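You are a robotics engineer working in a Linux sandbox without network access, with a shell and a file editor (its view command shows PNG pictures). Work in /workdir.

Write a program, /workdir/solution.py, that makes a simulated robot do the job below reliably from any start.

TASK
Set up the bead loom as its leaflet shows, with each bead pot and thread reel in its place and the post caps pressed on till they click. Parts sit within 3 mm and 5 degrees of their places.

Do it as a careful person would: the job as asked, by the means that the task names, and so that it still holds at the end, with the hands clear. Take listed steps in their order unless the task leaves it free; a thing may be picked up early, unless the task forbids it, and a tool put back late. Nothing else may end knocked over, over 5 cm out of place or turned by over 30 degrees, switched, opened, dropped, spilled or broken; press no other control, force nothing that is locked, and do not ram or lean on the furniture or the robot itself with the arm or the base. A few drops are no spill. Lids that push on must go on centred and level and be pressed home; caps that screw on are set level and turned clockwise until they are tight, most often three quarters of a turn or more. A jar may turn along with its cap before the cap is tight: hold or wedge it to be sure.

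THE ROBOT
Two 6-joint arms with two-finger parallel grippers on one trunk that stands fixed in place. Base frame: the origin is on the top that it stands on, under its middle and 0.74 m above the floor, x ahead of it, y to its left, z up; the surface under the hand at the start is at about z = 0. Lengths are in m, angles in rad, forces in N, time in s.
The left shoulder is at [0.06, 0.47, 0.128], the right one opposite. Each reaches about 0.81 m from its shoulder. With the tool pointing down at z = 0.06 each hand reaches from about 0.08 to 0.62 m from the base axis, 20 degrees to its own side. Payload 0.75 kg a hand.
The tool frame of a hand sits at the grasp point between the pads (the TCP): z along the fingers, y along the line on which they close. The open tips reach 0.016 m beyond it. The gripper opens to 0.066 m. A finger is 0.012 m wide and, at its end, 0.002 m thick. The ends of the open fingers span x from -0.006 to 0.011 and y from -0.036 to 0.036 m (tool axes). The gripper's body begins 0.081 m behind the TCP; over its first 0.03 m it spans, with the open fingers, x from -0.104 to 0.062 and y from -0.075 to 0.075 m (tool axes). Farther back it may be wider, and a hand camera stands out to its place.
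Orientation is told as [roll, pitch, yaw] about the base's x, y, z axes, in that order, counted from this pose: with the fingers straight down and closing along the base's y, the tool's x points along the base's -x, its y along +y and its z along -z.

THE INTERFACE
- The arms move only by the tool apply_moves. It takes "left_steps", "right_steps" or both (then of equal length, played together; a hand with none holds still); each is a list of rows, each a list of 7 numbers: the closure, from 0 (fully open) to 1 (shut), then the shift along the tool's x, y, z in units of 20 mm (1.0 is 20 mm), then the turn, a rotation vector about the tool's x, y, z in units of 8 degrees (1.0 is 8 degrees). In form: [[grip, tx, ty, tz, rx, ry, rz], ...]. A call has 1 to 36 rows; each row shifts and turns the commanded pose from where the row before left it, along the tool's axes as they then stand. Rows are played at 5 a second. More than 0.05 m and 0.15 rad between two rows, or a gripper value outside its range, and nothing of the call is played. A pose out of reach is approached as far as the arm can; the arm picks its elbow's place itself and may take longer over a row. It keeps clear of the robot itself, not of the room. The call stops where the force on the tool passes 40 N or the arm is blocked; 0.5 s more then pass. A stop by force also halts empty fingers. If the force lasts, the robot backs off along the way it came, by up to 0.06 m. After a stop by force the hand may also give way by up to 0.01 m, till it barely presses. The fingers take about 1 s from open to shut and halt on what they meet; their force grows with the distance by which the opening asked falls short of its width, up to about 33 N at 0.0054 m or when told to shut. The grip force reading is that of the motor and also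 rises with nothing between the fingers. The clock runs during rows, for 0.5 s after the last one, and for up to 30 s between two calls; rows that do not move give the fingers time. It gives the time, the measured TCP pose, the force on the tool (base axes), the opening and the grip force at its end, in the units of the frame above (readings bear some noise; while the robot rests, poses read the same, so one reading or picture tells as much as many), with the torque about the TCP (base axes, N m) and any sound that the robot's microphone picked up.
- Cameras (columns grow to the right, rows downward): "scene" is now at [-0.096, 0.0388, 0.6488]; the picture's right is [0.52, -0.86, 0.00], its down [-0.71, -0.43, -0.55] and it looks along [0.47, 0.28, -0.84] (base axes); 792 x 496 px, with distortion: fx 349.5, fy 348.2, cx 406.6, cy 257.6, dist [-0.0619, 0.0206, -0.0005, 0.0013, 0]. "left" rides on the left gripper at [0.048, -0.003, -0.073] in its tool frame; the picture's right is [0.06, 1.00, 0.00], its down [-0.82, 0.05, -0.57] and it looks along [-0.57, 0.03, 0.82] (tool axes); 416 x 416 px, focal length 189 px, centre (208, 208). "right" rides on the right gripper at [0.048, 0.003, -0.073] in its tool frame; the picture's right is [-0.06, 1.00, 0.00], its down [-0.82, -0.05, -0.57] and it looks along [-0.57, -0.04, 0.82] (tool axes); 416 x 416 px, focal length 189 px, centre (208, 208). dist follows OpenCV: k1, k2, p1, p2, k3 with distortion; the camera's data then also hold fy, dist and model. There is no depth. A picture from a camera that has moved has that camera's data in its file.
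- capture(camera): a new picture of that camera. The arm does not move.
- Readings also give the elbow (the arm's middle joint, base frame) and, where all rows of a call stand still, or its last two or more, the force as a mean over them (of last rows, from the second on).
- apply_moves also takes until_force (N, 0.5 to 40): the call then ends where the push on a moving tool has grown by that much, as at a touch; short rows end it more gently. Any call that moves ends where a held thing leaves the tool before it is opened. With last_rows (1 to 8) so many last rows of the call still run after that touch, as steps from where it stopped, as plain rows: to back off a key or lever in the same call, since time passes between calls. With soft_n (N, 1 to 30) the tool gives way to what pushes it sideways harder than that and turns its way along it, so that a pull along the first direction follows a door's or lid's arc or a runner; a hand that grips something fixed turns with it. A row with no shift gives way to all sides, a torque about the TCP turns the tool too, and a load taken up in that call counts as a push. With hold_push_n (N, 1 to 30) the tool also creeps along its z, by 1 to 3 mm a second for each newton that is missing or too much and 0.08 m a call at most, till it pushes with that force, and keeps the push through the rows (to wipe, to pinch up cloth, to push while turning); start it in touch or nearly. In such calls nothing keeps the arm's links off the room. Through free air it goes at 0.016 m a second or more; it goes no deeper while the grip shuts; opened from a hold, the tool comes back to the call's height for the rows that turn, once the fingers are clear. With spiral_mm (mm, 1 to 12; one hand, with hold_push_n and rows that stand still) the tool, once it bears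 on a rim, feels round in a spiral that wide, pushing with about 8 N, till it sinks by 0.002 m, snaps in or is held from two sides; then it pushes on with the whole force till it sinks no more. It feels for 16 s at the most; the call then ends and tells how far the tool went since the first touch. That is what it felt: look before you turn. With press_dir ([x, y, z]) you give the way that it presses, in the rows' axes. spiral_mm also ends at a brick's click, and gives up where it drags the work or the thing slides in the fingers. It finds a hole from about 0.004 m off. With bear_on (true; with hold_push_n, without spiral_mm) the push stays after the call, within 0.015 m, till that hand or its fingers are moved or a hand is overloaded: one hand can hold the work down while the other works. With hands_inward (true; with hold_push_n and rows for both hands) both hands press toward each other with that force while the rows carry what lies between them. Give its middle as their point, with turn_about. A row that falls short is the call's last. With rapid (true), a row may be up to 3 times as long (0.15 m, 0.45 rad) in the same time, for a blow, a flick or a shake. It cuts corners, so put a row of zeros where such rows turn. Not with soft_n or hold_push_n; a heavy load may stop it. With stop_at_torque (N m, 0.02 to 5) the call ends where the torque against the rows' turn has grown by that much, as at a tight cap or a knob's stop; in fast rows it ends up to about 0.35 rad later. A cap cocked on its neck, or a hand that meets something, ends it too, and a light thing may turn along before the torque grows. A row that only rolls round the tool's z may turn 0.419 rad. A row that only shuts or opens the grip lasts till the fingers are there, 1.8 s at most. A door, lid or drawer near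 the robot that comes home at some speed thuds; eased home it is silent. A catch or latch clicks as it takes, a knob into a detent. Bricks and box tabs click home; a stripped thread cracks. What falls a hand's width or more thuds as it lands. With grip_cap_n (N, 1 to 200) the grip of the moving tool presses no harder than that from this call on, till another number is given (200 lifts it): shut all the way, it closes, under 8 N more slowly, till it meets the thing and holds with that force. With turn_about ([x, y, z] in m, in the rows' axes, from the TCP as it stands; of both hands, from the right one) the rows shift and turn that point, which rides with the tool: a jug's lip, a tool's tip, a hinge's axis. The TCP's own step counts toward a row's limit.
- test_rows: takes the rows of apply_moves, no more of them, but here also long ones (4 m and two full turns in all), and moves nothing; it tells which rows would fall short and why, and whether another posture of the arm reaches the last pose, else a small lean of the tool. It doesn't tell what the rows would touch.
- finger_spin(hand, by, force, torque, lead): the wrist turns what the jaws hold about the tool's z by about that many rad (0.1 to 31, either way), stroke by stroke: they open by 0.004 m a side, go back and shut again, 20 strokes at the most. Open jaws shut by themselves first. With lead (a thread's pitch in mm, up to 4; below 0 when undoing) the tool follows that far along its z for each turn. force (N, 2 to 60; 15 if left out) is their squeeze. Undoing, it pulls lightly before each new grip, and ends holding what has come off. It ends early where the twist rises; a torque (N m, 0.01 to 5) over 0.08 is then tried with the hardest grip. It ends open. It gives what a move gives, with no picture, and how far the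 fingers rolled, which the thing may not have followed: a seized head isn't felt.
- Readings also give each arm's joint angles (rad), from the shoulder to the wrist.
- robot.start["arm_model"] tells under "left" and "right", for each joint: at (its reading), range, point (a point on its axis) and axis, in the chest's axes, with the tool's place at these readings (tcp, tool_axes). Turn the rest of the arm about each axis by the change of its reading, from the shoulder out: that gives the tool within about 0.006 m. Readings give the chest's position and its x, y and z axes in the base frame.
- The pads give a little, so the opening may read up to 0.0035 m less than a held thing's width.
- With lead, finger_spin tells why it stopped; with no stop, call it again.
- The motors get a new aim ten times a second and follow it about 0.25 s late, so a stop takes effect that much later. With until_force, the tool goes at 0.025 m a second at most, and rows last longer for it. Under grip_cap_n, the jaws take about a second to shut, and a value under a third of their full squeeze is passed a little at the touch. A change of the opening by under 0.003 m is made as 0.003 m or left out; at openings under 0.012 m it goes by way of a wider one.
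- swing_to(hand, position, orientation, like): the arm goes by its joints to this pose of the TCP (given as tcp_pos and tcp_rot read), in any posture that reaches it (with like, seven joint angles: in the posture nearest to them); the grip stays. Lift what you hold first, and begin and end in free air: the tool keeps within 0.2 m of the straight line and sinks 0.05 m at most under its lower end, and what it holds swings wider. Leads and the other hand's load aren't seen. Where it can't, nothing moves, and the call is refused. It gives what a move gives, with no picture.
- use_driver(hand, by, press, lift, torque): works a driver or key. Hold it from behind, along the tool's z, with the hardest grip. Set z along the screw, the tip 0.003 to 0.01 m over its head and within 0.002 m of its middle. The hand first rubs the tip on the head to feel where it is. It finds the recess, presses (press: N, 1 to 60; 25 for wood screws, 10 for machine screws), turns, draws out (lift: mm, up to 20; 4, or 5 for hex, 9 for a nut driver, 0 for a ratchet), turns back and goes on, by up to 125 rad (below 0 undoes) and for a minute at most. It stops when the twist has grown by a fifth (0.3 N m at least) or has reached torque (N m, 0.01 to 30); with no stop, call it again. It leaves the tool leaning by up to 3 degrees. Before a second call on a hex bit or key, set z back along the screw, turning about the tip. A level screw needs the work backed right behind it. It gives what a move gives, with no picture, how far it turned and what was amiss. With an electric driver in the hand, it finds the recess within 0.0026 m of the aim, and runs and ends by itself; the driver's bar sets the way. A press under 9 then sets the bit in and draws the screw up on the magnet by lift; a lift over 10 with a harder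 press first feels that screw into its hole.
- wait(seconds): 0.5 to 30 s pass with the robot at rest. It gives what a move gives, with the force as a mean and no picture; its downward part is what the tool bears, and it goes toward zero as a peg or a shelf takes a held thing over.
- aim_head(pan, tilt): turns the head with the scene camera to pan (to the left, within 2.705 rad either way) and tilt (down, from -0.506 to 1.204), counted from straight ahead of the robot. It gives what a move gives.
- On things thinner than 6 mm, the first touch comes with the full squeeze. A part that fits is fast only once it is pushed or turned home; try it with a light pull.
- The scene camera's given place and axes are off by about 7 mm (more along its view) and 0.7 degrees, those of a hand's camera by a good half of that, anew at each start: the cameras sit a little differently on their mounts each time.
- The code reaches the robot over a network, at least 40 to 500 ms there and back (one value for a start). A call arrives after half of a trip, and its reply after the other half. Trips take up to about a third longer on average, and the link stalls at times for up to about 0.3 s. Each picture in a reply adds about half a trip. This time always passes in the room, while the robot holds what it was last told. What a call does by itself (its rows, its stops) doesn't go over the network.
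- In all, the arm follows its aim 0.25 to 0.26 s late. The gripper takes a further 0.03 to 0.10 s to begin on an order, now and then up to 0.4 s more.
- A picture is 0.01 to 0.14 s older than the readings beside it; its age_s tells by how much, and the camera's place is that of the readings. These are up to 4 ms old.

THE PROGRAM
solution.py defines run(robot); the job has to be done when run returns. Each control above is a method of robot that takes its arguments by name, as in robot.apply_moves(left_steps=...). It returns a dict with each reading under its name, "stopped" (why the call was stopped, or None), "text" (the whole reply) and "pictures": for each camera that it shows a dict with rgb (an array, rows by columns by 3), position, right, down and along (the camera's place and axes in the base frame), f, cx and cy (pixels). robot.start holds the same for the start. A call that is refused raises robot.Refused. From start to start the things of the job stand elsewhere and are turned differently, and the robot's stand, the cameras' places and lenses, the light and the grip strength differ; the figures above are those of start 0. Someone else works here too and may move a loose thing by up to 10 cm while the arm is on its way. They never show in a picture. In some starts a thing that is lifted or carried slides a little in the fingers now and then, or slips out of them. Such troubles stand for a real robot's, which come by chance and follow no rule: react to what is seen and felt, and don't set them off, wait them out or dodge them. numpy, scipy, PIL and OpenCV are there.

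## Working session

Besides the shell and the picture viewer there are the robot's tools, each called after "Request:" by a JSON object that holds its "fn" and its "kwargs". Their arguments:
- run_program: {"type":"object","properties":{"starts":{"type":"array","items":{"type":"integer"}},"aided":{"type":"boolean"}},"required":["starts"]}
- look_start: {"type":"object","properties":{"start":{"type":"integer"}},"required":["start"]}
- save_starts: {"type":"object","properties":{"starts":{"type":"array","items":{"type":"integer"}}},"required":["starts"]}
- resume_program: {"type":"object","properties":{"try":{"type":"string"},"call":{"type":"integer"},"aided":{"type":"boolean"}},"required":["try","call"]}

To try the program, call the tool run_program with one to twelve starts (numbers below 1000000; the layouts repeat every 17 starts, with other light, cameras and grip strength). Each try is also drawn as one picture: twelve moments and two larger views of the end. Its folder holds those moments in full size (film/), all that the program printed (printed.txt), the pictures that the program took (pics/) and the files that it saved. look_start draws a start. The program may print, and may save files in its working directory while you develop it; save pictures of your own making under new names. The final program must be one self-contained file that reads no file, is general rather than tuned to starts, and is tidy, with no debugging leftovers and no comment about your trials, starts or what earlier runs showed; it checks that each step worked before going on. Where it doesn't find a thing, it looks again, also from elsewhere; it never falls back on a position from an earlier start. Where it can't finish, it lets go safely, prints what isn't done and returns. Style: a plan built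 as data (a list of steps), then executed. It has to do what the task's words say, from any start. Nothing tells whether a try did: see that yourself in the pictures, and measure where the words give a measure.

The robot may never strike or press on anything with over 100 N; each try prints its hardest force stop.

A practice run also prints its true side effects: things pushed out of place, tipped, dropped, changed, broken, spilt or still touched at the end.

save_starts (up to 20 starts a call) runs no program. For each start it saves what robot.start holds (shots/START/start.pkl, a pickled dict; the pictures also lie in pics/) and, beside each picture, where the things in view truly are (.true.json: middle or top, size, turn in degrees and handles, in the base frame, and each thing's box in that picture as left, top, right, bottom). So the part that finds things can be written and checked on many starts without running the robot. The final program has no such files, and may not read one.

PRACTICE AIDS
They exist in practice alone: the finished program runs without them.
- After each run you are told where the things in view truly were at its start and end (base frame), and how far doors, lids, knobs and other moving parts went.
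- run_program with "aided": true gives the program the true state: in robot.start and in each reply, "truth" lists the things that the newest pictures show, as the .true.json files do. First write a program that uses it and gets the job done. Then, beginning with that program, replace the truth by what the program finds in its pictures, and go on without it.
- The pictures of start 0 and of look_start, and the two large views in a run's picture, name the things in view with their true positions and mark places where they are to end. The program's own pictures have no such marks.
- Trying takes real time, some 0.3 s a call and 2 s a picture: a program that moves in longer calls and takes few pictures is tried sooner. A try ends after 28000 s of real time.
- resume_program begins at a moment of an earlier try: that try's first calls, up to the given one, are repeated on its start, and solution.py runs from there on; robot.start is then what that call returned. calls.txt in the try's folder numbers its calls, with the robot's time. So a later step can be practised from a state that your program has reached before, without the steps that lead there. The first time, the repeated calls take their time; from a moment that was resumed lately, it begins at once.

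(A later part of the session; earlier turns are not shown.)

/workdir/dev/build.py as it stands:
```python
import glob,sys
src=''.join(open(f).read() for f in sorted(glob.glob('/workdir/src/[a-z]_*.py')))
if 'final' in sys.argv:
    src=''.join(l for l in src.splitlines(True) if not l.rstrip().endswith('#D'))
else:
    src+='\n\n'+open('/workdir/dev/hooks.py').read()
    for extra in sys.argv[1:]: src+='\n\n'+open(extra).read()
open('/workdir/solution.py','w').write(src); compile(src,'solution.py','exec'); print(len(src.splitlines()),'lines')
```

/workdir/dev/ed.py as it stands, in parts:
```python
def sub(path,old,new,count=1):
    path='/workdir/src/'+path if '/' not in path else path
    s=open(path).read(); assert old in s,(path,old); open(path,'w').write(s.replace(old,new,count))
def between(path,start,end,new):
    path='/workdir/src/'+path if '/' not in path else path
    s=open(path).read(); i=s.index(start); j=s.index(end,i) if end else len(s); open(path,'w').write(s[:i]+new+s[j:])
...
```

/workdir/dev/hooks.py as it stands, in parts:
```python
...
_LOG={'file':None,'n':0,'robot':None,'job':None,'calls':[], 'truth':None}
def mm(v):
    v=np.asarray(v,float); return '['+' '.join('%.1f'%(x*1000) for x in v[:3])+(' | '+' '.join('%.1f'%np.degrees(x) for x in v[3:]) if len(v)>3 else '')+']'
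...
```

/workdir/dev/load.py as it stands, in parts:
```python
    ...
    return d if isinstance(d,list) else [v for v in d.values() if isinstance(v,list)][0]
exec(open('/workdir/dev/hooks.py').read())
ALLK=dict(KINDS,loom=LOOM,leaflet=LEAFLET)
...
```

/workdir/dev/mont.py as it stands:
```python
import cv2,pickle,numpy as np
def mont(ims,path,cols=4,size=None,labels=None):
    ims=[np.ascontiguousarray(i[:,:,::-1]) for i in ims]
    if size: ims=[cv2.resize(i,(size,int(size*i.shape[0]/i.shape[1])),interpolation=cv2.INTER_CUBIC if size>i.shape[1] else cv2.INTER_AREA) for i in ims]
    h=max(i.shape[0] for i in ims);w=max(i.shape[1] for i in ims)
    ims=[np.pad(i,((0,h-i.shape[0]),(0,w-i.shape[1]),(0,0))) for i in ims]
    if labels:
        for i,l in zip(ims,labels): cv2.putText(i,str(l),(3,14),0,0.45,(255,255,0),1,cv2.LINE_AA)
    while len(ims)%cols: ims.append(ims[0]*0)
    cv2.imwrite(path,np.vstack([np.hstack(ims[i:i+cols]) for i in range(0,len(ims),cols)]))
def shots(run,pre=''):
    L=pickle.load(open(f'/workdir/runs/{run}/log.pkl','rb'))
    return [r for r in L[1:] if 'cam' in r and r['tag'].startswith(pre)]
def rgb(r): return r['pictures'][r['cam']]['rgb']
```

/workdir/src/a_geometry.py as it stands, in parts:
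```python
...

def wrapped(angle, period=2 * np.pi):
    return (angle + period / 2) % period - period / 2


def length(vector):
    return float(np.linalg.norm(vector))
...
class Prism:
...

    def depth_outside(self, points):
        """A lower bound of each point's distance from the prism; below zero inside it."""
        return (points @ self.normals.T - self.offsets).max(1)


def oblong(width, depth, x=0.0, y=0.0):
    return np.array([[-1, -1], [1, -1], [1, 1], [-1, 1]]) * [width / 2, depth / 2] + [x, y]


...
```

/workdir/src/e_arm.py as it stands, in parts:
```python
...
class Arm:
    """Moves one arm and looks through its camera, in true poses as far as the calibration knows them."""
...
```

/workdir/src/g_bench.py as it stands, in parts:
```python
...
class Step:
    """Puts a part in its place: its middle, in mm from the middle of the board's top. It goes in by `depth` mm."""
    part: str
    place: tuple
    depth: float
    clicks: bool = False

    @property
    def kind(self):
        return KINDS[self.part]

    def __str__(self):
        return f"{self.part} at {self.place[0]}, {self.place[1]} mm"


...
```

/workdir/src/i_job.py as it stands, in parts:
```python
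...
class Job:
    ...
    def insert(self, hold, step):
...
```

```bash
cd /workdir; grep -l "depth_outside" dev/*.py; head -12 dev/load.py | cut -c1-200; python3 - <<'EOF'
import sys
sys.path.insert(0,'dev')
from ed import *
sub(A,'''def wrapped(angle, period=2 * np.pi):
    return (angle + period / 2) % period - period / 2


''','')
between(A,'''
    def depth_outside''','''

def oblong''','')
sub(E,'''    @property
    def force(self):
        return self.reply[self.side + "_contact_force"]

''','')
s=open('dev/hooks.py').read()
s=s.replace("def mm(v):","def wrapped(angle, period=2 * np.pi): return (angle + period / 2) % period - period / 2\nif 'Arm' in globals(): Arm.force=property(lambda self: self.reply[self.side + '_contact_force'])\ndef mm(v):",1)
open('dev/hooks.py','w').write(s)
EOF
sed -n 110,130p src/a_geometry.py; python3 dev/build.py final; python3 dev/unused.py; cp tmp/p1.txt tmp/p1_old.txt; cp tmp/p2.txt tmp/p2_old.txt; time python3 dev/t9.py
```

```text
import glob, sys, pickle, time
sys.path.insert(0,'/workdir/dev')
from mont import *
for _f in sorted(glob.glob('/workdir/src/[a-z]_*.py')):
    exec(compile(open(_f).read(),_f,'exec'))
np.set_printoptions(precision=2,suppress=True,linewidth=200)
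def draw(view,bodies,others=(),zoom=2,crop=None,match=2):
    im=cv2.resize(view.rgb,None,fx=zoom,fy=zoom,interpolation=cv2.INTER_CUBIC)
    o=Outline(view,bodies,others,3.0/zoom*1.5)
    if len(o.points):
        px=o.pixels(view.pose,[b.pose for b in bodies]); off,q=o.match(px,match)
        for p,f,k in zip(px,off,q):
        entry, leave = np.where(slope < 0, reach, -np.inf), np.where(slope > 0, reach, np.inf)
        return entry.max(1), leave.min(1), entry.argmax(1), leave.argmin(1)

    def cast(self, origin, rays):
        """How far each unit ray goes before it meets the prism, and the normal there."""
        near, far, face, _ = self._span(origin, rays)
        normal = self.normals[face]
        for hollow in self.hollows:
            start, end, _, wall = hollow._span(origin, rays)
            inside = (start <= near + 1e-6) & (near < end)
            near = np.where(inside, end + 2e-6, near)
            normal[inside] = -hollow.normals[wall[inside]]
        return np.where((near < far) & (near > 0), near, np.inf), normal

    def edges(self, eye):
        """End points of the edges that may show from `eye`."""
        found = []
        for prism in (self, *self.hollows):
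            facing = (prism.normals @ eye > prism.offsets)[prism.faces]
            shows = facing.any(1) if prism is self else np.ones(len(facing), bool)
            shows &= ~prism.smooth | (facing[:, 0] != facing[:, 1])
2372 lines
never loaded ['_', 'run']
tool {'roll'}
tool {'roll'}
undefined set()
0 3.0s  |F post c0.81 s0.64 post weak yellow reel c0.72 s0.67 y0.0
1 3.0s 
2 3.1s 
3 3.0s  weak comb c0.48 s0.86 y0.0 weak blue pot c0.68 s0.64 y0.0
4 3.2s 
5 3.2s  |F post c0.74 s0.62 post
6 3.2s  weak post c0.75 s0.58 y0.4
7 3.5s  weak cap c0.57 s0.71 y-1.5 weak blue pot c0.49 s0.68 y0.0
8 3.3s  weak post c0.82 s0.81 y-0.3 weak yellow reel c0.47 s0.66 y0.0
9 3.3s 
10 3.2s 
11 3.3s 
12 3.1s 
13 3.3s 
14 3.2s 
15 3.1s  |F white pot c0.85 s0.61 [ 0.33 -0.29]
16 3.3s  MISS cap(0.55,-0.11) MISS red pot(0.43,0.07)
real	0m54.569s
user	0m54.469s
sys	0m0.120s
```

```bash
cd /workdir; sed -i "s#^np.set_printoptions(precision=2,suppress=True,linewidth=200)#np.set_printoptions(precision=2,suppress=True,linewidth=200)\ndef wrapped(angle, period=2 * np.pi): return (angle + period / 2) % period - period / 2#" dev/load.py; timeout 280 python3 dev/t11.py 0 5 | cut -c1-250 | tail -12; python3 dev/build.py; rm -rf /tmp/src_024; cp -r src /tmp/src_024
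```

```text
0 wall 0.650 cpu 13 comb(-102, 0) DRAG 2.0 at [313.7 198.4 25.1] by [70.0 121.2 0.0] -> [61. 39. 31.]; p12; p24; R
5 wall 0.592 cpu 34 comb(179,409) RELAY l l-36 r0.44 s1 11/3/3; R; R; cap(147,-256) r l0 r0.00 s0 58/1/0[('clutter', -6)]
2501 lines
```

Request:
{"fn": "run_program", "kwargs": {"starts": [68,70,71,72,73,74,75,76], "aided": true}}

```text
start 68: the program ran to its end; ended at 1109 s after 560 calls; force stops 0; side effects: none; picture: runs/024_start68/film.png
truly, at the start (base frame, m): loom base middle [0.169, 0.245, 0.024], turned 0.0 degrees; slotted post middle [0.383, 0.522, 0.032], turned -20.0 degrees; slotted post middle [0.257, 0.52, 0.032], turned 60.0 degrees; slotted post middle [0.294, 0.09, 0.032], turned 66.0 degrees; slotted post middle [0.208, 0.453, 0.032], turned -132.0 degrees; warp roller middle [0.126, 0.092, 0.012], turned -93.0 degrees; warp comb middle [0.308, 0.365, 0.03], turned -73.0 degrees; warp roller middle [0.401, 0.105, 0.012], turned -157.0 degrees; warp comb middle [0.317, 0.492, 0.03], turned -167.0 degrees; red bead pot middle [0.436, -0.01, 0.014], turned -68.0 degrees; white bead pot middle [0.398, 0.241, 0.014], turned -177.0 degrees; blue bead pot middle [0.111, -0.014, 0.014], turned 67.0 degrees; black thread reel middle [0.304, -0.164, 0.019], turned 146.0 degrees; yellow thread reel middle [0.527, 0.388, 0.019], turned -54.0 degrees; post cap middle [0.312, 0.016, 0.008], turned 2.0 degrees; post cap middle [0.196, -0.027, 0.008], turned -73.0 degrees
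truly, at the end (base frame, m): loom base middle [0.23, 0.286, 0.024], turned 29.0 degrees; slotted post middle [0.126, 0.175, 0.051], turned 30.0 degrees; slotted post middle [0.379, 0.317, 0.051], turned 29.0 degrees; slotted post middle [0.081, 0.254, 0.051], turned 30.0 degrees; slotted post middle [0.334, 0.397, 0.051], turned -151.0 degrees; warp roller middle [0.357, 0.357, 0.061], turned -150.0 degrees; warp comb middle [0.319, 0.336, 0.049], turned -151.0 degrees; warp roller middle [0.103, 0.214, 0.061], turned -150.0 degrees; warp comb middle [0.141, 0.236, 0.049], turned -150.0 degrees; red bead pot middle [0.193, 0.236, 0.033], turned -165.0 degrees; white bead pot middle [0.242, 0.263, 0.033], turned -151.0 degrees; blue bead pot middle [0.292, 0.291, 0.033], turned 101.0 degrees; black thread reel middle [0.182, 0.3, 0.038], turned 103.0 degrees; yellow thread reel middle [0.243, 0.334, 0.038], turned 168.0 degrees; post cap middle [0.126, 0.175, 0.083], turned -150.0 degrees; post cap middle [0.379, 0.317, 0.083], turned -151.0 degrees
The loom is set up.

start 70: the program ran to its end; ended at 1986 s after 1003 calls; force stops 0; side effects: none; picture: runs/024_start70/film.png
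truly, at the start (base frame, m): loom base middle [0.264, 0.112, 0.024], turned -83.0 degrees; slotted post middle [0.276, 0.323, 0.032], turned -76.0 degrees; slotted post middle [0.13, 0.213, 0.032], turned -144.0 degrees; slotted post middle [0.439, 0.26, 0.032], turned -41.0 degrees; slotted post middle [0.092, 0.037, 0.032], turned -18.0 degrees; warp roller middle [0.391, 0.21, 0.012], turned -3.0 degrees; warp comb middle [0.439, 0.332, 0.03], turned -100.0 degrees; warp roller middle [0.382, -0.033, 0.012], turned 2.0 degrees; warp comb middle [0.042, 0.311, 0.03], turned -174.0 degrees; red bead pot middle [0.297, -0.107, 0.014], turned 33.0 degrees; white bead pot middle [0.439, -0.067, 0.014], turned 97.0 degrees; blue bead pot middle [0.109, -0.184, 0.014], turned -4.0 degrees; black thread reel middle [0.412, -0.147, 0.019], turned 46.0 degrees; yellow thread reel middle [0.443, 0.05, 0.019], turned 78.0 degrees; post cap middle [0.187, -0.155, 0.008], turned -175.0 degrees; post cap middle [0.203, -0.208, 0.008], turned 68.0 degrees
truly, at the end (base frame, m): loom base middle [0.257, 0.11, 0.024], turned -74.0 degrees; slotted post middle [0.174, 0.237, 0.051], turned -74.0 degrees; slotted post middle [0.263, 0.262, 0.051], turned 105.0 degrees; slotted post middle [0.252, -0.042, 0.051], turned -74.0 degrees; slotted post middle [0.34, -0.017, 0.051], turned 106.0 degrees; warp roller middle [0.217, 0.249, 0.061], turned 105.0 degrees; warp comb middle [0.229, 0.208, 0.049], turned -74.0 degrees; warp roller middle [0.297, -0.029, 0.061], turned -74.0 degrees; warp comb middle [0.44, 0.371, 0.03], turned 59.0 degrees; red bead pot middle [0.355, 0.232, 0.014], turned 86.0 degrees; white bead pot middle [0.144, 0.175, 0.018], turned -127.0 degrees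; blue bead pot middle [0.267, 0.023, 0.037], turned -8.0 degrees; black thread reel middle [0.282, 0.154, 0.038], turned -173.0 degrees; yellow thread reel middle [0.301, 0.086, 0.038], turned 76.0 degrees; post cap middle [0.174, 0.237, 0.083], turned -74.0 degrees; post cap middle [0.252, -0.042, 0.084], turned 106.0 degrees
Not done: red pot at -56, -26 mm (the fingers have not closed on the red pot as they should)
Not done: white pot at 0, -26 mm (the fingers have not closed on the white pot as they should)
Not done: blue pot at 56, -26 mm (the left hand has come down on something)
Not done: comb at 102, 0 mm (the left hand has come down on something)

start 71: the program ran to its end; ended at 767 s after 459 calls; force stops 0; side effects: none; picture: runs/024_start71/film.png
truly, at the start (base frame, m): loom base middle [0.263, 0.211, 0.024], turned -92.0 degrees; slotted post middle [0.282, 0.492, 0.032], turned 41.0 degrees; slotted post middle [0.37, 0.466, 0.032], turned 2.0 degrees; slotted post middle [0.493, 0.5, 0.032], turned 103.0 degrees; slotted post middle [0.113, 0.201, 0.032], turned 131.0 degrees; warp roller middle [0.387, 0.269, 0.012], turned -3.0 degrees; warp comb middle [0.105, 0.297, 0.03], turned 159.0 degrees; warp roller middle [0.374, 0.077, 0.012], turned -6.0 degrees; warp comb middle [0.441, 0.32, 0.03], turned 11.0 degrees; red bead pot middle [0.211, -0.041, 0.014], turned 34.0 degrees; white bead pot middle [0.375, -0.062, 0.014], turned -3.0 degrees; blue bead pot middle [0.432, -0.076, 0.014], turned 87.0 degrees; black thread reel middle [0.43, 0.131, 0.019], turned -133.0 degrees; yellow thread reel middle [0.374, 0.395, 0.019], turned -70.0 degrees; post cap middle [0.44, 0.06, 0.008], turned 15.0 degrees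; post cap middle [0.13, -0.055, 0.008], turned -84.0 degrees
truly, at the end (base frame, m): loom base middle [0.263, 0.213, 0.024], turned -92.0 degrees; slotted post middle [0.314, 0.357, 0.051], turned -91.0 degrees; slotted post middle [0.222, 0.36, 0.051], turned -91.0 degrees; slotted post middle [0.213, 0.07, 0.051], turned 88.0 degrees; slotted post middle [0.305, 0.067, 0.051], turned -92.0 degrees; warp roller middle [0.269, 0.358, 0.061], turned 88.0 degrees; warp comb middle [0.26, 0.111, 0.049], turned -92.0 degrees; warp roller middle [0.26, 0.068, 0.061], turned 88.0 degrees; warp comb middle [0.267, 0.315, 0.049], turned 88.0 degrees; red bead pot middle [0.24, 0.27, 0.033], turned -40.0 degrees; white bead pot middle [0.238, 0.214, 0.033], turned -4.0 degrees; blue bead pot middle [0.235, 0.157, 0.033], turned 67.0 degrees; black thread reel middle [0.3, 0.247, 0.038], turned -172.0 degrees; yellow thread reel middle [0.298, 0.177, 0.038], turned -108.0 degrees; post cap middle [0.222, 0.36, 0.083], turned 89.0 degrees; post cap middle [0.314, 0.357, 0.083], turned -92.0 degrees
The loom is set up.

start 72: the program ran to its end; ended at 930 s after 536 calls; force stops 0; side effects: none; picture: runs/024_start72/film.png
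truly, at the start (base frame, m): loom base middle [0.258, 0.096, 0.024], turned -87.0 degrees; slotted post middle [0.456, 0.057, 0.032], turned -163.0 degrees; slotted post middle [0.081, 0.136, 0.032], turned -5.0 degrees; slotted post middle [0.413, 0.161, 0.032], turned -74.0 degrees; slotted post middle [0.149, 0.292, 0.032], turned -169.0 degrees; warp roller middle [0.431, 0.398, 0.012], turned -6.0 degrees; warp comb middle [0.05, 0.263, 0.03], turned 4.0 degrees; warp roller middle [0.553, -0.226, 0.012], turned 163.0 degrees; warp comb middle [0.322, 0.37, 0.03], turned 163.0 degrees; red bead pot middle [0.207, -0.241, 0.014], turned -92.0 degrees; white bead pot middle [0.288, -0.148, 0.014], turned 93.0 degrees; blue bead pot middle [0.385, 0.037, 0.014], turned -90.0 degrees; black thread reel middle [0.435, -0.047, 0.019], turned -3.0 degrees; yellow thread reel middle [0.441, 0.213, 0.019], turned 31.0 degrees; post cap middle [0.436, -0.132, 0.008], turned 87.0 degrees; post cap middle [0.107, -0.248, 0.008], turned -48.0 degrees
truly, at the end (base frame, m): loom base middle [0.258, 0.099, 0.024], turned -86.0 degrees; slotted post middle [0.293, 0.247, 0.051], turned 94.0 degrees; slotted post middle [0.223, -0.049, 0.051], turned 94.0 degrees; slotted post middle [0.201, 0.24, 0.051], turned -86.0 degrees; slotted post middle [0.314, -0.042, 0.051], turned -86.0 degrees; warp roller middle [0.247, 0.243, 0.061], turned 94.0 degrees; warp comb middle [0.265, -0.003, 0.049], turned 94.0 degrees; warp roller middle [0.269, -0.046, 0.061], turned 94.0 degrees; warp comb middle [0.25, 0.201, 0.049], turned -86.0 degrees; red bead pot middle [0.228, 0.153, 0.033], turned 111.0 degrees; white bead pot middle [0.232, 0.097, 0.033], turned -48.0 degrees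; blue bead pot middle [0.237, 0.041, 0.033], turned -138.0 degrees; black thread reel middle [0.291, 0.136, 0.038], turned 1.0 degrees; yellow thread reel middle [0.296, 0.066, 0.038], turned 88.0 degrees; post cap middle [0.201, 0.24, 0.084], turned 94.0 degrees; post cap middle [0.223, -0.049, 0.083], turned -86.0 degrees
The loom is set up.

start 73: the program ran to its end; ended at 885 s after 548 calls; force stops 0; side effects: none; picture: runs/024_start73/film.png
truly, at the start (base frame, m): loom base middle [0.27, 0.081, 0.024], turned -83.0 degrees; slotted post middle [0.377, 0.348, 0.032], turned -47.0 degrees; slotted post middle [0.455, 0.211, 0.032], turned -105.0 degrees; slotted post middle [0.45, 0.35, 0.032], turned 2.0 degrees; slotted post middle [0.311, 0.348, 0.032], turned 122.0 degrees; warp roller middle [0.385, 0.175, 0.012], turned 0.0 degrees; warp comb middle [0.186, 0.414, 0.03], turned 163.0 degrees; warp roller middle [0.385, -0.015, 0.012], turned 0.0 degrees; warp comb middle [0.071, 0.211, 0.03], turned 105.0 degrees; red bead pot middle [0.053, -0.081, 0.014], turned 150.0 degrees; white bead pot middle [0.366, -0.154, 0.014], turned -68.0 degrees; blue bead pot middle [0.436, 0.008, 0.014], turned -103.0 degrees; black thread reel middle [0.449, 0.127, 0.019], turned -74.0 degrees; yellow thread reel middle [0.345, 0.433, 0.019], turned -115.0 degrees; post cap middle [0.188, -0.186, 0.008], turned -24.0 degrees; post cap middle [0.401, -0.231, 0.008], turned 42.0 degrees
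truly, at the end (base frame, m): loom base middle [0.271, 0.082, 0.024], turned -83.0 degrees; slotted post middle [0.299, 0.231, 0.051], turned -83.0 degrees; slotted post middle [0.243, -0.068, 0.051], turned -83.0 degrees; slotted post middle [0.207, 0.22, 0.051], turned -83.0 degrees; slotted post middle [0.335, -0.056, 0.051], turned 97.0 degrees; warp roller middle [0.253, 0.226, 0.061], turned 97.0 degrees; warp comb middle [0.284, -0.019, 0.049], turned -83.0 degrees; warp roller middle [0.29, -0.061, 0.061], turned 97.0 degrees; warp comb middle [0.258, 0.183, 0.049], turned 97.0 degrees; red bead pot middle [0.238, 0.135, 0.033], turned 84.0 degrees; white bead pot middle [0.245, 0.079, 0.033], turned -25.0 degrees; blue bead pot middle [0.252, 0.024, 0.033], turned -42.0 degrees; black thread reel middle [0.302, 0.121, 0.038], turned -48.0 degrees; yellow thread reel middle [0.311, 0.052, 0.038], turned -180.0 degrees; post cap middle [0.243, -0.068, 0.083], turned -83.0 degrees; post cap middle [0.299, 0.231, 0.083], turned 97.0 degrees
The loom is set up.

start 74: the program ran to its end; ended at 858 s after 516 calls; force stops 0; side effects: none; picture: runs/024_start74/film.png
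truly, at the start (base frame, m): loom base middle [0.174, 0.065, 0.024], turned 97.0 degrees; slotted post middle [0.258, 0.272, 0.032], turned -8.0 degrees; slotted post middle [0.32, 0.352, 0.032], turned 24.0 degrees; slotted post middle [0.314, 0.469, 0.032], turned -128.0 degrees; slotted post middle [0.253, 0.329, 0.032], turned 161.0 degrees; warp roller middle [0.422, 0.482, 0.012], turned 118.0 degrees; warp comb middle [0.42, 0.314, 0.03], turned -89.0 degrees; warp roller middle [0.345, 0.009, 0.012], turned 14.0 degrees; warp comb middle [0.301, 0.178, 0.03], turned 178.0 degrees; red bead pot middle [0.199, -0.209, 0.014], turned -179.0 degrees; white bead pot middle [0.378, -0.107, 0.014], turned 162.0 degrees; blue bead pot middle [0.058, -0.185, 0.014], turned 51.0 degrees; black thread reel middle [0.3, -0.166, 0.019], turned 162.0 degrees; yellow thread reel middle [0.391, 0.132, 0.019], turned 60.0 degrees; post cap middle [0.428, 0.059, 0.008], turned 76.0 degrees; post cap middle [0.46, -0.177, 0.008], turned -170.0 degrees
truly, at the end (base frame, m): loom base middle [0.186, 0.06, 0.024], turned 91.0 degrees; slotted post middle [0.229, 0.205, 0.051], turned -89.0 degrees; slotted post middle [0.235, -0.084, 0.051], turned 91.0 degrees; slotted post middle [0.143, -0.087, 0.051], turned -89.0 degrees; slotted post middle [0.137, 0.203, 0.051], turned 91.0 degrees; warp roller middle [0.182, 0.204, 0.061], turned -89.0 degrees; warp comb middle [0.188, -0.042, 0.049], turned -89.0 degrees; warp roller middle [0.189, -0.085, 0.061], turned 91.0 degrees; warp comb middle [0.183, 0.161, 0.049], turned -89.0 degrees; red bead pot middle [0.213, 0.005, 0.033], turned 92.0 degrees; white bead pot middle [0.211, 0.06, 0.033], turned -126.0 degrees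; blue bead pot middle [0.21, 0.116, 0.033], turned 3.0 degrees; black thread reel middle [0.151, 0.024, 0.038], turned 91.0 degrees; yellow thread reel middle [0.149, 0.093, 0.038], turned 151.0 degrees; post cap middle [0.229, 0.205, 0.083], turned -89.0 degrees; post cap middle [0.235, -0.084, 0.083], turned 91.0 degrees
The loom is set up.

start 75: the program ran to its end; ended at 784 s after 501 calls; force stops 0; side effects: none; picture: runs/024_start75/film.png
truly, at the start (base frame, m): loom base middle [0.27, 0.08, 0.024], turned -90.0 degrees; slotted post middle [0.445, 0.376, 0.032], turned 87.0 degrees; slotted post middle [0.401, 0.112, 0.032], turned 95.0 degrees; slotted post middle [0.191, 0.343, 0.032], turned -63.0 degrees; slotted post middle [0.508, 0.396, 0.032], turned -126.0 degrees; warp roller middle [0.089, 0.138, 0.012], turned -10.0 degrees; warp comb middle [0.435, 0.291, 0.03], turned -35.0 degrees; warp roller middle [0.402, -0.064, 0.012], turned 8.0 degrees; warp comb middle [0.347, 0.375, 0.03], turned -26.0 degrees; red bead pot middle [0.076, -0.116, 0.014], turned -109.0 degrees; white bead pot middle [0.419, 0.053, 0.014], turned 8.0 degrees; blue bead pot middle [0.489, -0.24, 0.014], turned -36.0 degrees; black thread reel middle [0.163, -0.08, 0.019], turned -52.0 degrees; yellow thread reel middle [0.452, 0.18, 0.019], turned -159.0 degrees; post cap middle [0.466, -0.121, 0.008], turned -93.0 degrees; post cap middle [0.462, -0.052, 0.008], turned 26.0 degrees
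truly, at the end (base frame, m): loom base middle [0.27, 0.08, 0.024], turned -90.0 degrees; slotted post middle [0.224, -0.065, 0.051], turned 90.0 degrees; slotted post middle [0.224, 0.225, 0.051], turned 91.0 degrees; slotted post middle [0.316, -0.065, 0.051], turned 90.0 degrees; slotted post middle [0.316, 0.225, 0.051], turned 90.0 degrees; warp roller middle [0.27, 0.225, 0.061], turned 90.0 degrees; warp comb middle [0.27, 0.182, 0.049], turned -90.0 degrees; warp roller middle [0.27, -0.065, 0.061], turned -90.0 degrees; warp comb middle [0.27, -0.022, 0.049], turned 90.0 degrees; red bead pot middle [0.244, 0.136, 0.033], turned 179.0 degrees; white bead pot middle [0.244, 0.079, 0.033], turned -155.0 degrees; blue bead pot middle [0.245, 0.024, 0.033], turned 0.0 degrees; black thread reel middle [0.306, 0.115, 0.038], turned -142.0 degrees; yellow thread reel middle [0.306, 0.045, 0.038], turned -141.0 degrees; post cap middle [0.316, 0.225, 0.083], turned -90.0 degrees; post cap middle [0.224, 0.225, 0.083], turned -89.0 degrees
The loom is set up.

start 76: the program ran to its end; ended at 855 s after 527 calls; force stops 0; side effects: none; picture: runs/024_start76/film.png
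truly, at the start (base frame, m): loom base middle [0.26, 0.123, 0.024], turned -91.0 degrees; slotted post middle [0.557, 0.397, 0.032], turned 88.0 degrees; slotted post middle [0.025, 0.197, 0.032], turned -170.0 degrees; slotted post middle [0.093, 0.321, 0.032], turned 108.0 degrees; slotted post middle [0.326, 0.34, 0.032], turned -32.0 degrees; warp roller middle [0.442, 0.201, 0.012], turned -4.0 degrees; warp comb middle [0.245, 0.492, 0.03], turned 42.0 degrees; warp roller middle [0.367, -0.01, 0.012], turned 0.0 degrees; warp comb middle [0.342, 0.497, 0.03], turned 138.0 degrees; red bead pot middle [0.18, -0.181, 0.014], turned -119.0 degrees; white bead pot middle [0.39, -0.165, 0.014], turned -160.0 degrees; blue bead pot middle [0.447, -0.018, 0.014], turned -171.0 degrees; black thread reel middle [0.13, -0.007, 0.019], turned 14.0 degrees; yellow thread reel middle [0.383, 0.364, 0.019], turned -100.0 degrees; post cap middle [0.478, -0.139, 0.008], turned -102.0 degrees; post cap middle [0.154, -0.095, 0.008], turned 43.0 degrees
truly, at the end (base frame, m): loom base middle [0.26, 0.122, 0.024], turned -91.0 degrees; slotted post middle [0.303, -0.024, 0.051], turned 89.0 degrees; slotted post middle [0.309, 0.265, 0.051], turned -91.0 degrees; slotted post middle [0.211, -0.022, 0.051], turned -91.0 degrees; slotted post middle [0.217, 0.268, 0.051], turned -91.0 degrees; warp roller middle [0.264, 0.266, 0.061], turned 89.0 degrees; warp comb middle [0.257, 0.02, 0.049], turned 89.0 degrees; warp roller middle [0.258, -0.023, 0.061], turned 89.0 degrees; warp comb middle [0.262, 0.224, 0.049], turned 89.0 degrees; red bead pot middle [0.235, 0.178, 0.033], turned -156.0 degrees; white bead pot middle [0.234, 0.122, 0.033], turned 19.0 degrees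; blue bead pot middle [0.232, 0.066, 0.033], turned 169.0 degrees; black thread reel middle [0.296, 0.156, 0.038], turned 120.0 degrees; yellow thread reel middle [0.295, 0.086, 0.038], turned -137.0 degrees; post cap middle [0.309, 0.265, 0.083], turned -91.0 degrees; post cap middle [0.211, -0.022, 0.083], turned 89.0 degrees
The loom is set up.
```

```bash
cd /workdir; grep -v "creep\|^ *[0-9]* c[0-9]*     " runs/024_start70/log.txt | cut -c1-210 | head -120
```

```text
   8 c6 wall 0.598
   8 c6 001_survey missing [] leaflets 2 merits comb:0.74 pot:0.67 comb:0.67 reel:0.67 cpu 6
  18 c8 002_loom seen True [np.float64(0.92)] loom err [3.3 0.2 0.0] -0.0
  23 c10 003_loom seen True [np.float64(0.78)] loom err [2.2 0.5 0.0] 0.1
  30 c12 004_loom seen True [np.float64(0.91)] loom err [0.7 -0.4 0.0] 0.3
  39 c15 005_loom seen True [np.float64(0.85)] loom err [2.7 0.8 0.0] 0.6
  45 c17 006_loom seen True [np.float64(0.98)] loom err [2.9 1.2 0.0] 0.5
  52 c19 007_loom seen True [np.float64(0.87)] loom err [3.5 1.7 0.0] 0.5
  57 c22 wall 0.598
  57 c22 008_survey missing [] leaflets 2 merits reel:0.73 pot:0.68 reel:0.64 comb:0.64 cpu 10
  57 c22 == red pot at -56, -26 mm   final left from [301.4 -104.7 14.0] width 36 place [0.0 0.0 4.0] tilt 0>0 lean 24 roll 0.00 cost 0.9 1.5 0.0 cpu 10
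  67 c24 009_spot merit 0.93 support 0.93 moved [-0.5 0.8 0.8 | -0.0 0.0 0.0] red pot err [3.9 3.1 0.8] 0.0
  70 c27 010_spot merit 0.89 support 0.91 moved [-0.2 0.6 -0.8 | -0.0 -0.0 0.0] red pot err [3.8 3.6 0.0] 0.0
  78 c32 gripped width 34.3 off [-0.3 -0.1 -1.0 | -0.2 0.1 -0.0]
  80 c33 -- put final cost 1.6
  86 c35 held first 0.67 best 0.67 change [0.6 0.0 0.3 | 0.0 -0.3 0.0]
  86 c35 011_loom seen True [np.float64(0.94)] red pot err [2.3 0.9 -1.9] 0.0; loom err [2.5 2.5 0.0] -0.1
  91 c39 held first 0.71 best 0.72 change [1.2 0.2 -2.8 | 0.0 0.1 0.0]
  91 c39 012_loom seen True [np.float64(0.9)] red pot err [2.7 2.3 1.9] 0.0; loom err [2.7 2.4 0.0] -0.1
  94 c41 at entry [0.5 -0.1 7.8 | -0.0 -0.1 -0.1] pot [0.213, 0.141, 0.039] yaw -104 z [0.024, 0.053]
  96 c42 entered [0.3 -0.1 2.4 | 0.1 -0.2 -0.0] pot [0.213, 0.141, 0.033] yaw -104 z [0.019, 0.047] [1.4, -1.9, 9.8]
  97 c43 entered [0.3 -0.1 2.3 | 0.1 -0.2 -0.0] pot [0.213, 0.141, 0.033] yaw -104 z [0.019, 0.047] [2.7, -3.9, 13.9]
 100 c45 let go pot [0.212, 0.141, 0.033] yaw -104 z [0.019, 0.047]
 100 c46 013_loom seen True [np.float64(0.92)] loom err [2.9 1.8 0.0] -0.1
 100 c46 014_check red pot at -56, -26 mm support 0.93 off [0.1 -0.6 0.0 | 0.2 0.1 -0.0] red pot err [3.4 1.7 0.0] 0.0
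 100 c46 == white pot at 0, -26 mm   final right from [443.9 -64.6 14.0] width 36 place [0.0 0.0 4.0] tilt 0>0 lean -12 roll 0.00 cost 0.1 2.2 0.0 cpu 12
 108 c49 015_spot merit 0.93 support 0.93 moved [-1.4 -1.6 -0.0 | -0.0 0.0 0.0] white pot err [3.5 0.8 -0.0] 0.0
 111 c52 016_spot merit 0.84 support 0.85 moved [0.4 0.9 -1.1 | -0.0 0.0 -0.0] white pot err [3.9 1.7 -1.1] 0.0
 119 c57 gripped width 34.0 off [0.9 1.1 0.6 | 0.1 0.0 -0.1]
 121 c58 -- put final cost 2.1
 124 c60 held first 0.65 best 0.65 change [0.6 0.0 0.2 | 0.0 0.0 0.0]
 124 c60 017_loom seen True [np.float64(0.91)] white pot err [4.3 3.4 -0.1] 0.0; loom err [3.0 2.4 0.0] -0.1
 129 c64 held first 0.51 best 0.51 change [0.2 0.0 -0.1 | -0.0 0.0 0.0]
 129 c64 018_loom seen True [np.float64(0.76)] white pot err [3.2 2.9 -0.3] 0.0; loom err [3.0 2.7 0.0] -0.1
 132 c66 at entry [0.8 0.0 7.9 | 0.1 0.1 -0.1] pot [0.22, 0.087, 0.042] yaw 158 z [0.028, 0.056]
 133 c67 entered [0.1 -0.1 4.5 | 0.2 -0.0 -0.2] pot [0.219, 0.087, 0.038] yaw 158 z [0.024, 0.052] [0.8, 3.8, 14.9]
 136 c68 !! apply_moves stopped in row 6 (right hand): it sank and bears again, or is held from two sides; the commanded pose is now t {}
 136 c68 spiral [-0.1 -0.1 -0.8 | 0.0 0.1 -0.4] pot [0.219, 0.086, 0.033] yaw 158 z [0.019, 0.047] [0.5, 3.4, 7.0] [[-0.0002, 0.0, -0.0051]]
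 140 c70 let go pot [0.219, 0.086, 0.033] yaw 158 z [0.019, 0.047]
 140 c71 019_loom seen True [np.float64(0.92)] loom err [3.5 2.9 0.0] -0.1
 140 c71 020_check white pot at 0, -26 mm support 0.89 off [0.3 0.3 0.1 | -0.2 0.1 0.0] white pot err [4.0 3.1 0.1] 0.0
 140 c71 == blue pot at 56, -26 mm   final right from [113.4 -182.6 14.0] width 36 place [0.0 0.0 4.0] tilt 0>0 lean 24 roll 0.00 cost 0.8 1.9 0.0 cpu 13
 145 c74 021_spot merit 0.72 support 0.75 moved [-1.1 1.7 0.5 | 0.0 0.0 0.0] blue pot err [3.4 3.2 0.5] 0.0
 149 c77 022_spot merit 0.66 support 0.71 moved [-1.1 0.4 -0.9 | -0.0 -0.0 0.0] blue pot err [2.3 3.6 -0.4] 0.0
 156 c82 gripped width 34.3 off [-0.2 0.8 -0.2 | 0.3 0.3 0.3]
 159 c83 -- put final cost 1.8
 162 c85 held first 0.47 best 0.58 change [1.6 0.1 -4.6 | 0.0 -0.1 0.0]
 162 c85 023_loom seen True [np.float64(0.88)] blue pot err [4.5 2.4 1.9] 0.0; loom err [3.3 2.7 0.0] -0.1
 167 c89 held first 0.61 best 0.61 change [0.1 0.1 -0.2 | 0.0 -0.0 0.0]
 167 c89 024_loom seen True [np.float64(0.72)] blue pot err [3.1 3.1 2.9] 0.0; loom err [2.9 2.6 0.0] -0.2
 170 c91 at entry [0.7 0.3 8.0 | 0.1 -0.1 -0.2] pot [0.226, 0.03, 0.038] yaw -34 z [0.024, 0.052]
 172 c92 entered [0.2 0.4 3.1 | 0.4 -0.1 -0.5] pot [0.225, 0.031, 0.033] yaw -34 z [0.019, 0.047] [2.8, 3.3, 8.2]
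 189 c93 spiral [-1.2 1.9 2.7 | 0.6 0.4 -2.6] pot [0.224, 0.032, 0.033] yaw -37 z [0.019, 0.047] [0.2, -1.9, 9.4] [[-0.0015, 0.0013, -0.0001]]
 193 c96 let go pot [0.224, 0.032, 0.033] yaw -37 z [0.019, 0.047]
 193 c97 025_loom seen True [np.float64(0.86)] loom err [3.2 1.9 0.0] -0.2
 193 c97 026_check blue pot at 56, -26 mm support 0.87 off [0.5 -0.3 -0.0 | 0.1 0.2 0.0] blue pot err [4.5 1.9 -0.0] 0.0
 193 c97 == black reel at -35, 36 mm   final right from [417.5 -144.5 19.0] width 29 place [0.0 0.0 2.0] tilt 0>0 lean 24 roll 0.00 cost 0.7 1.7 0.0 cpu 15
 201 c100 027_spot merit 0.90 support 1.00 moved [-2.5 0.7 0.8 | -0.0 -0.0 0.0] black reel err [3.0 3.3 0.8] 0.0
 204 c103 028_spot merit 0.89 support 0.96 moved [0.2 0.1 0.7 | -0.0 -0.0 -0.0] black reel err [3.2 3.4 1.5] 0.0
 212 c108 gripped width 27.5 off [0.1 -1.1 -2.7 | -0.2 0.2 -0.0]
 215 c109 -- put final cost 1.7
 222 c111 held first 0.69 best 0.73 change [-0.8 0.0 -0.4 | 0.0 0.3 0.0]
 222 c111 029_loom seen True [np.float64(0.89)] black reel err [3.8 2.2 0.7] 0.0; loom err [2.8 2.3 0.0] -0.3
 228 c115 held first 0.71 best 0.74 change [0.0 0.0 -0.1 | 0.0 -0.1 0.0]
 228 c115 030_loom seen True [np.float64(0.8)] black reel err [3.0 2.8 -0.3] 0.0; loom err [2.7 2.3 0.0] -0.3
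 230 c117 at entry [-0.0 -0.5 28.4 | -0.1 0.1 0.1] 
 232 c118 entered [0.5 2.2 26.9 | 0.7 -0.2 0.1]  [1.7, 5.8, 13.3]
 237 c119 !! apply_moves stopped in row 6 (right hand): it sank and bears again, or is held from two sides; the commanded pose is now t {}
 237 c119 spiral [1.1 3.8 20.0 | 1.1 -0.1 -0.5]  [-1.1, -2.7, 0.9] [[0.0005, 0.0016, -0.0067]]
 241 c122 held first 0.49 best 0.54 change [0.3 -0.1 6.6 | -0.1 -1.3 -0.0]
 241 c122 031_loom seen True [np.float64(0.88)] black reel err [4.3 6.6 -6.3] 0.0; loom err [2.9 2.4 0.0] 0.3
 246 c127 held first 0.55 best 0.55 change [0.2 -0.1 0.2 | -0.0 -0.0 -0.0]
 246 c127 032_loom seen True [np.float64(0.83)] black reel err [3.8 6.5 -6.0] 0.0; loom err [2.7 2.5 0.0] 0.3
 249 c129 at entry [0.9 1.2 30.3 | 0.2 -0.1 0.1] 
 251 c130 entered [1.3 0.9 23.2 | 0.5 -0.2 0.1]  [2.9, 7.9, 13.4]
 253 c131 entered [1.1 5.6 13.2 | 2.1 -0.8 -0.1] reel [0.278, 0.132, 0.057] yaw 178 z [0.035, 0.079] [2.6, 8.8, 13.5]
 260 c132 !! apply_moves stopped in row 6 (right hand): it sank and bears again, or is held from two sides; the commanded pose is now t {}
 260 c132 spiral [0.6 1.9 5.4 | 1.7 -0.6 -0.1] reel [0.277, 0.128, 0.05] yaw 179 z [0.029, 0.07] [-0.4, 0.3, 0.6] [[-0.0006, -0.0035, -0.0078]]
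 264 c135 held first 0.01 best 0.58 change [-2.1 -0.0 -7.4 | -0.0 0.6 -0.0]
 264 c135 033_loom seen False [np.float64(0.13), np.float64(0.14), np.float64(0.11)] black reel err [3.5 1.7 -0.9] 0.0; loom err [1.7 1.5 0.0] 0.3
 264 c135 SETBACK the loom is not where it was
 275 c140 034_survey missing [] leaflets 2 merits post:0.79 comb:0.74 comb:0.66 reel:0.64 cpu 19
 275 c140 -- put RELAY at [165.0 25.0 19.0] cost 1.3
 284 c142 held first 0.21 best 0.46 change [-6.1 -0.0 2.5 | -0.0 1.5 -0.0]
 284 c142 035_held  black reel err [8.7 1.4 -3.8] 0.0
 293 c147 stood [0.0 -0.0 -1.8 | -0.2 0.2 0.0]
 296 c149 == black reel at -35, 36 mm   final left from [165.0 24.9 19.0] width 29 place [0.0 0.0 2.0] tilt 0>0 lean 12 roll 0.00 cost 1.1 0.1 0.0 cpu 21
 307 c153 036_spot merit 0.78 support 0.98 moved [-11.2 3.6 -1.0 | -0.0 -0.0 -0.0] black reel err [2.8 2.5 -1.0] 0.0
 310 c156 037_spot merit 0.81 support 1.00 moved [0.3 -0.0 0.2 | 0.0 -0.0 0.0] black reel err [3.1 2.5 -0.9] 0.0
 318 c161 gripped width 27.5 off [-0.6 0.5 -1.1 | 0.0 0.1 -0.0]
 321 c162 -- put final cost 0.1
 324 c164 held first 0.87 best 0.87 change [-0.6 0.1 -0.6 | 0.0 -0.0 0.0]
 324 c164 038_loom seen True [np.float64(0.64), np.float64(0.61), np.float64(0.57)] black reel err [1.6 0.9 -1.4] 0.0; loom err [3.0 2.6 0.0] -0.5
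 329 c168 held first 0.85 best 0.85 change [-0.0 0.1 -0.2 | 0.0 -0.0 0.0]
 329 c168 039_loom seen True [np.float64(0.54), np.float64(0.52), np.float64(0.48)] black reel err [2.4 2.0 -0.5] 0.0; loom err [2.9 2.6 0.0] -0.5
 332 c170 at entry [0.0 -0.8 28.4 | 0.1 -0.2 0.3] 
 334 c171 entered [-0.2 -0.1 21.2 | 0.0 -0.4 0.2]  [0.5, -1.9, 2.2]
 336 c172 entered [-0.5 0.4 -0.3 | -0.2 -0.3 0.3] reel [0.282, 0.154, 0.038] yaw -173 z [0.019, 0.057] [2.5, -3.1, 12.6]
 340 c174 let go reel [0.282, 0.154, 0.038] yaw -173 z [0.019, 0.057]
 340 c175 040_loom seen True [np.float64(0.65), np.float64(0.63), np.float64(0.59)] loom err [2.8 2.5 0.0] -0.4
 340 c175 041_check black reel at -35, 36 mm support 0.97 off [-0.4 -0.2 -0.0 | 0.0 -0.4 0.0] black reel err [2.7 1.7 -0.0] 0.0
 340 c175 == yellow reel at 35, 36 mm   final left from [447.7 52.7 19.0] width 29 place [0.0 0.0 2.0] tilt 0>0 lean -12 roll 0.00 cost 0.1 0.1 0.0 cpu 23
 343 c177 042_spot merit 0.71 support 0.81 moved [-0.2 -0.4 -0.1 | -0.0 -0.0 0.0] yellow reel err [4.5 2.3 -0.1] 0.0
 346 c180 043_spot merit 0.72 support 0.79 moved [-0.2 0.2 0.3 | -0.0 -0.0 0.0] yellow reel err [4.3 2.5 0.2] 0.0
 354 c185 gripped width 27.5 off [1.1 -1.1 0.3 | -0.3 -0.3 -0.0]
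 356 c186 -- put final cost 0.1
 359 c188 held first 0.56 best 0.67 change [0.1 0.2 -2.9 | -0.1 -0.6 0.0]
 359 c188 044_loom seen True [np.float64(0.02), np.float64(0.58), np.float64(0.54)] yellow reel err [2.3 1.6 -0.0] 0.0; loom err [2.3 2.5 0.0] -0.3
 364 c192 held first 0.71 best 0.71 change [0.0 0.1 0.1 | -0.0 -0.0 0.0]
 364 c192 045_loom seen True [np.float64(0.55), np.float64(0.53), np.float64(0.49)] yellow reel err [1.9 1.1 -0.1] 0.0; loom err [2.2 2.5 0.0] -0.3
 367 c194 at entry [0.6 -0.2 27.9 | -0.2 -0.2 -0.2] 
 369 c195 entered [0.3 0.0 21.3 | -0.1 -0.1 0.3]  [3.2, -2.0, 3.6]
 372 c196 entered [0.3 0.0 0.3 | -0.1 -0.2 0.3] reel [0.301, 0.086, 0.038] yaw 76 z [0.019, 0.057] [2.3, -0.8, 9.0]
 375 c198 let go reel [0.301, 0.086, 0.038] yaw 76 z [0.019, 0.057]
 375 c199 046_loom seen True [np.float64(0.68)] loom err [2.1 2.4 0.0] -0.3
 375 c199 047_check yellow reel at 35, 36 mm support 0.84 off [-0.2 -0.3 -0.1 | -0.4 -0.5 0.0] yellow reel err [2.0 2.2 -0.1] 0.0
 375 c199 == comb at -102, 0 mm   final left from [440.5 333.9 30.0] width 22 place [0.0 0.0 7.0] tilt 0>0 lean 0 roll 0.00 cost 0.0 0.1 0.0 cpu 25
 378 c201 048_spot merit 0.55 support 0.88 moved [-1.4 1.4 1.4 | -0.0 0.0 0.0] comb err [0.1 3.4 1.4] -0.1
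 382 c204 049_spot merit 0.63 support 0.91 moved [-0.1 -0.3 0.8 | -0.0 0.0 -0.1] comb err [-0.0 3.1 2.2] -0.1
 390 c209 gripped width 21.1 off [-0.8 -0.5 -1.4 | 0.1 -0.0 0.2]
```

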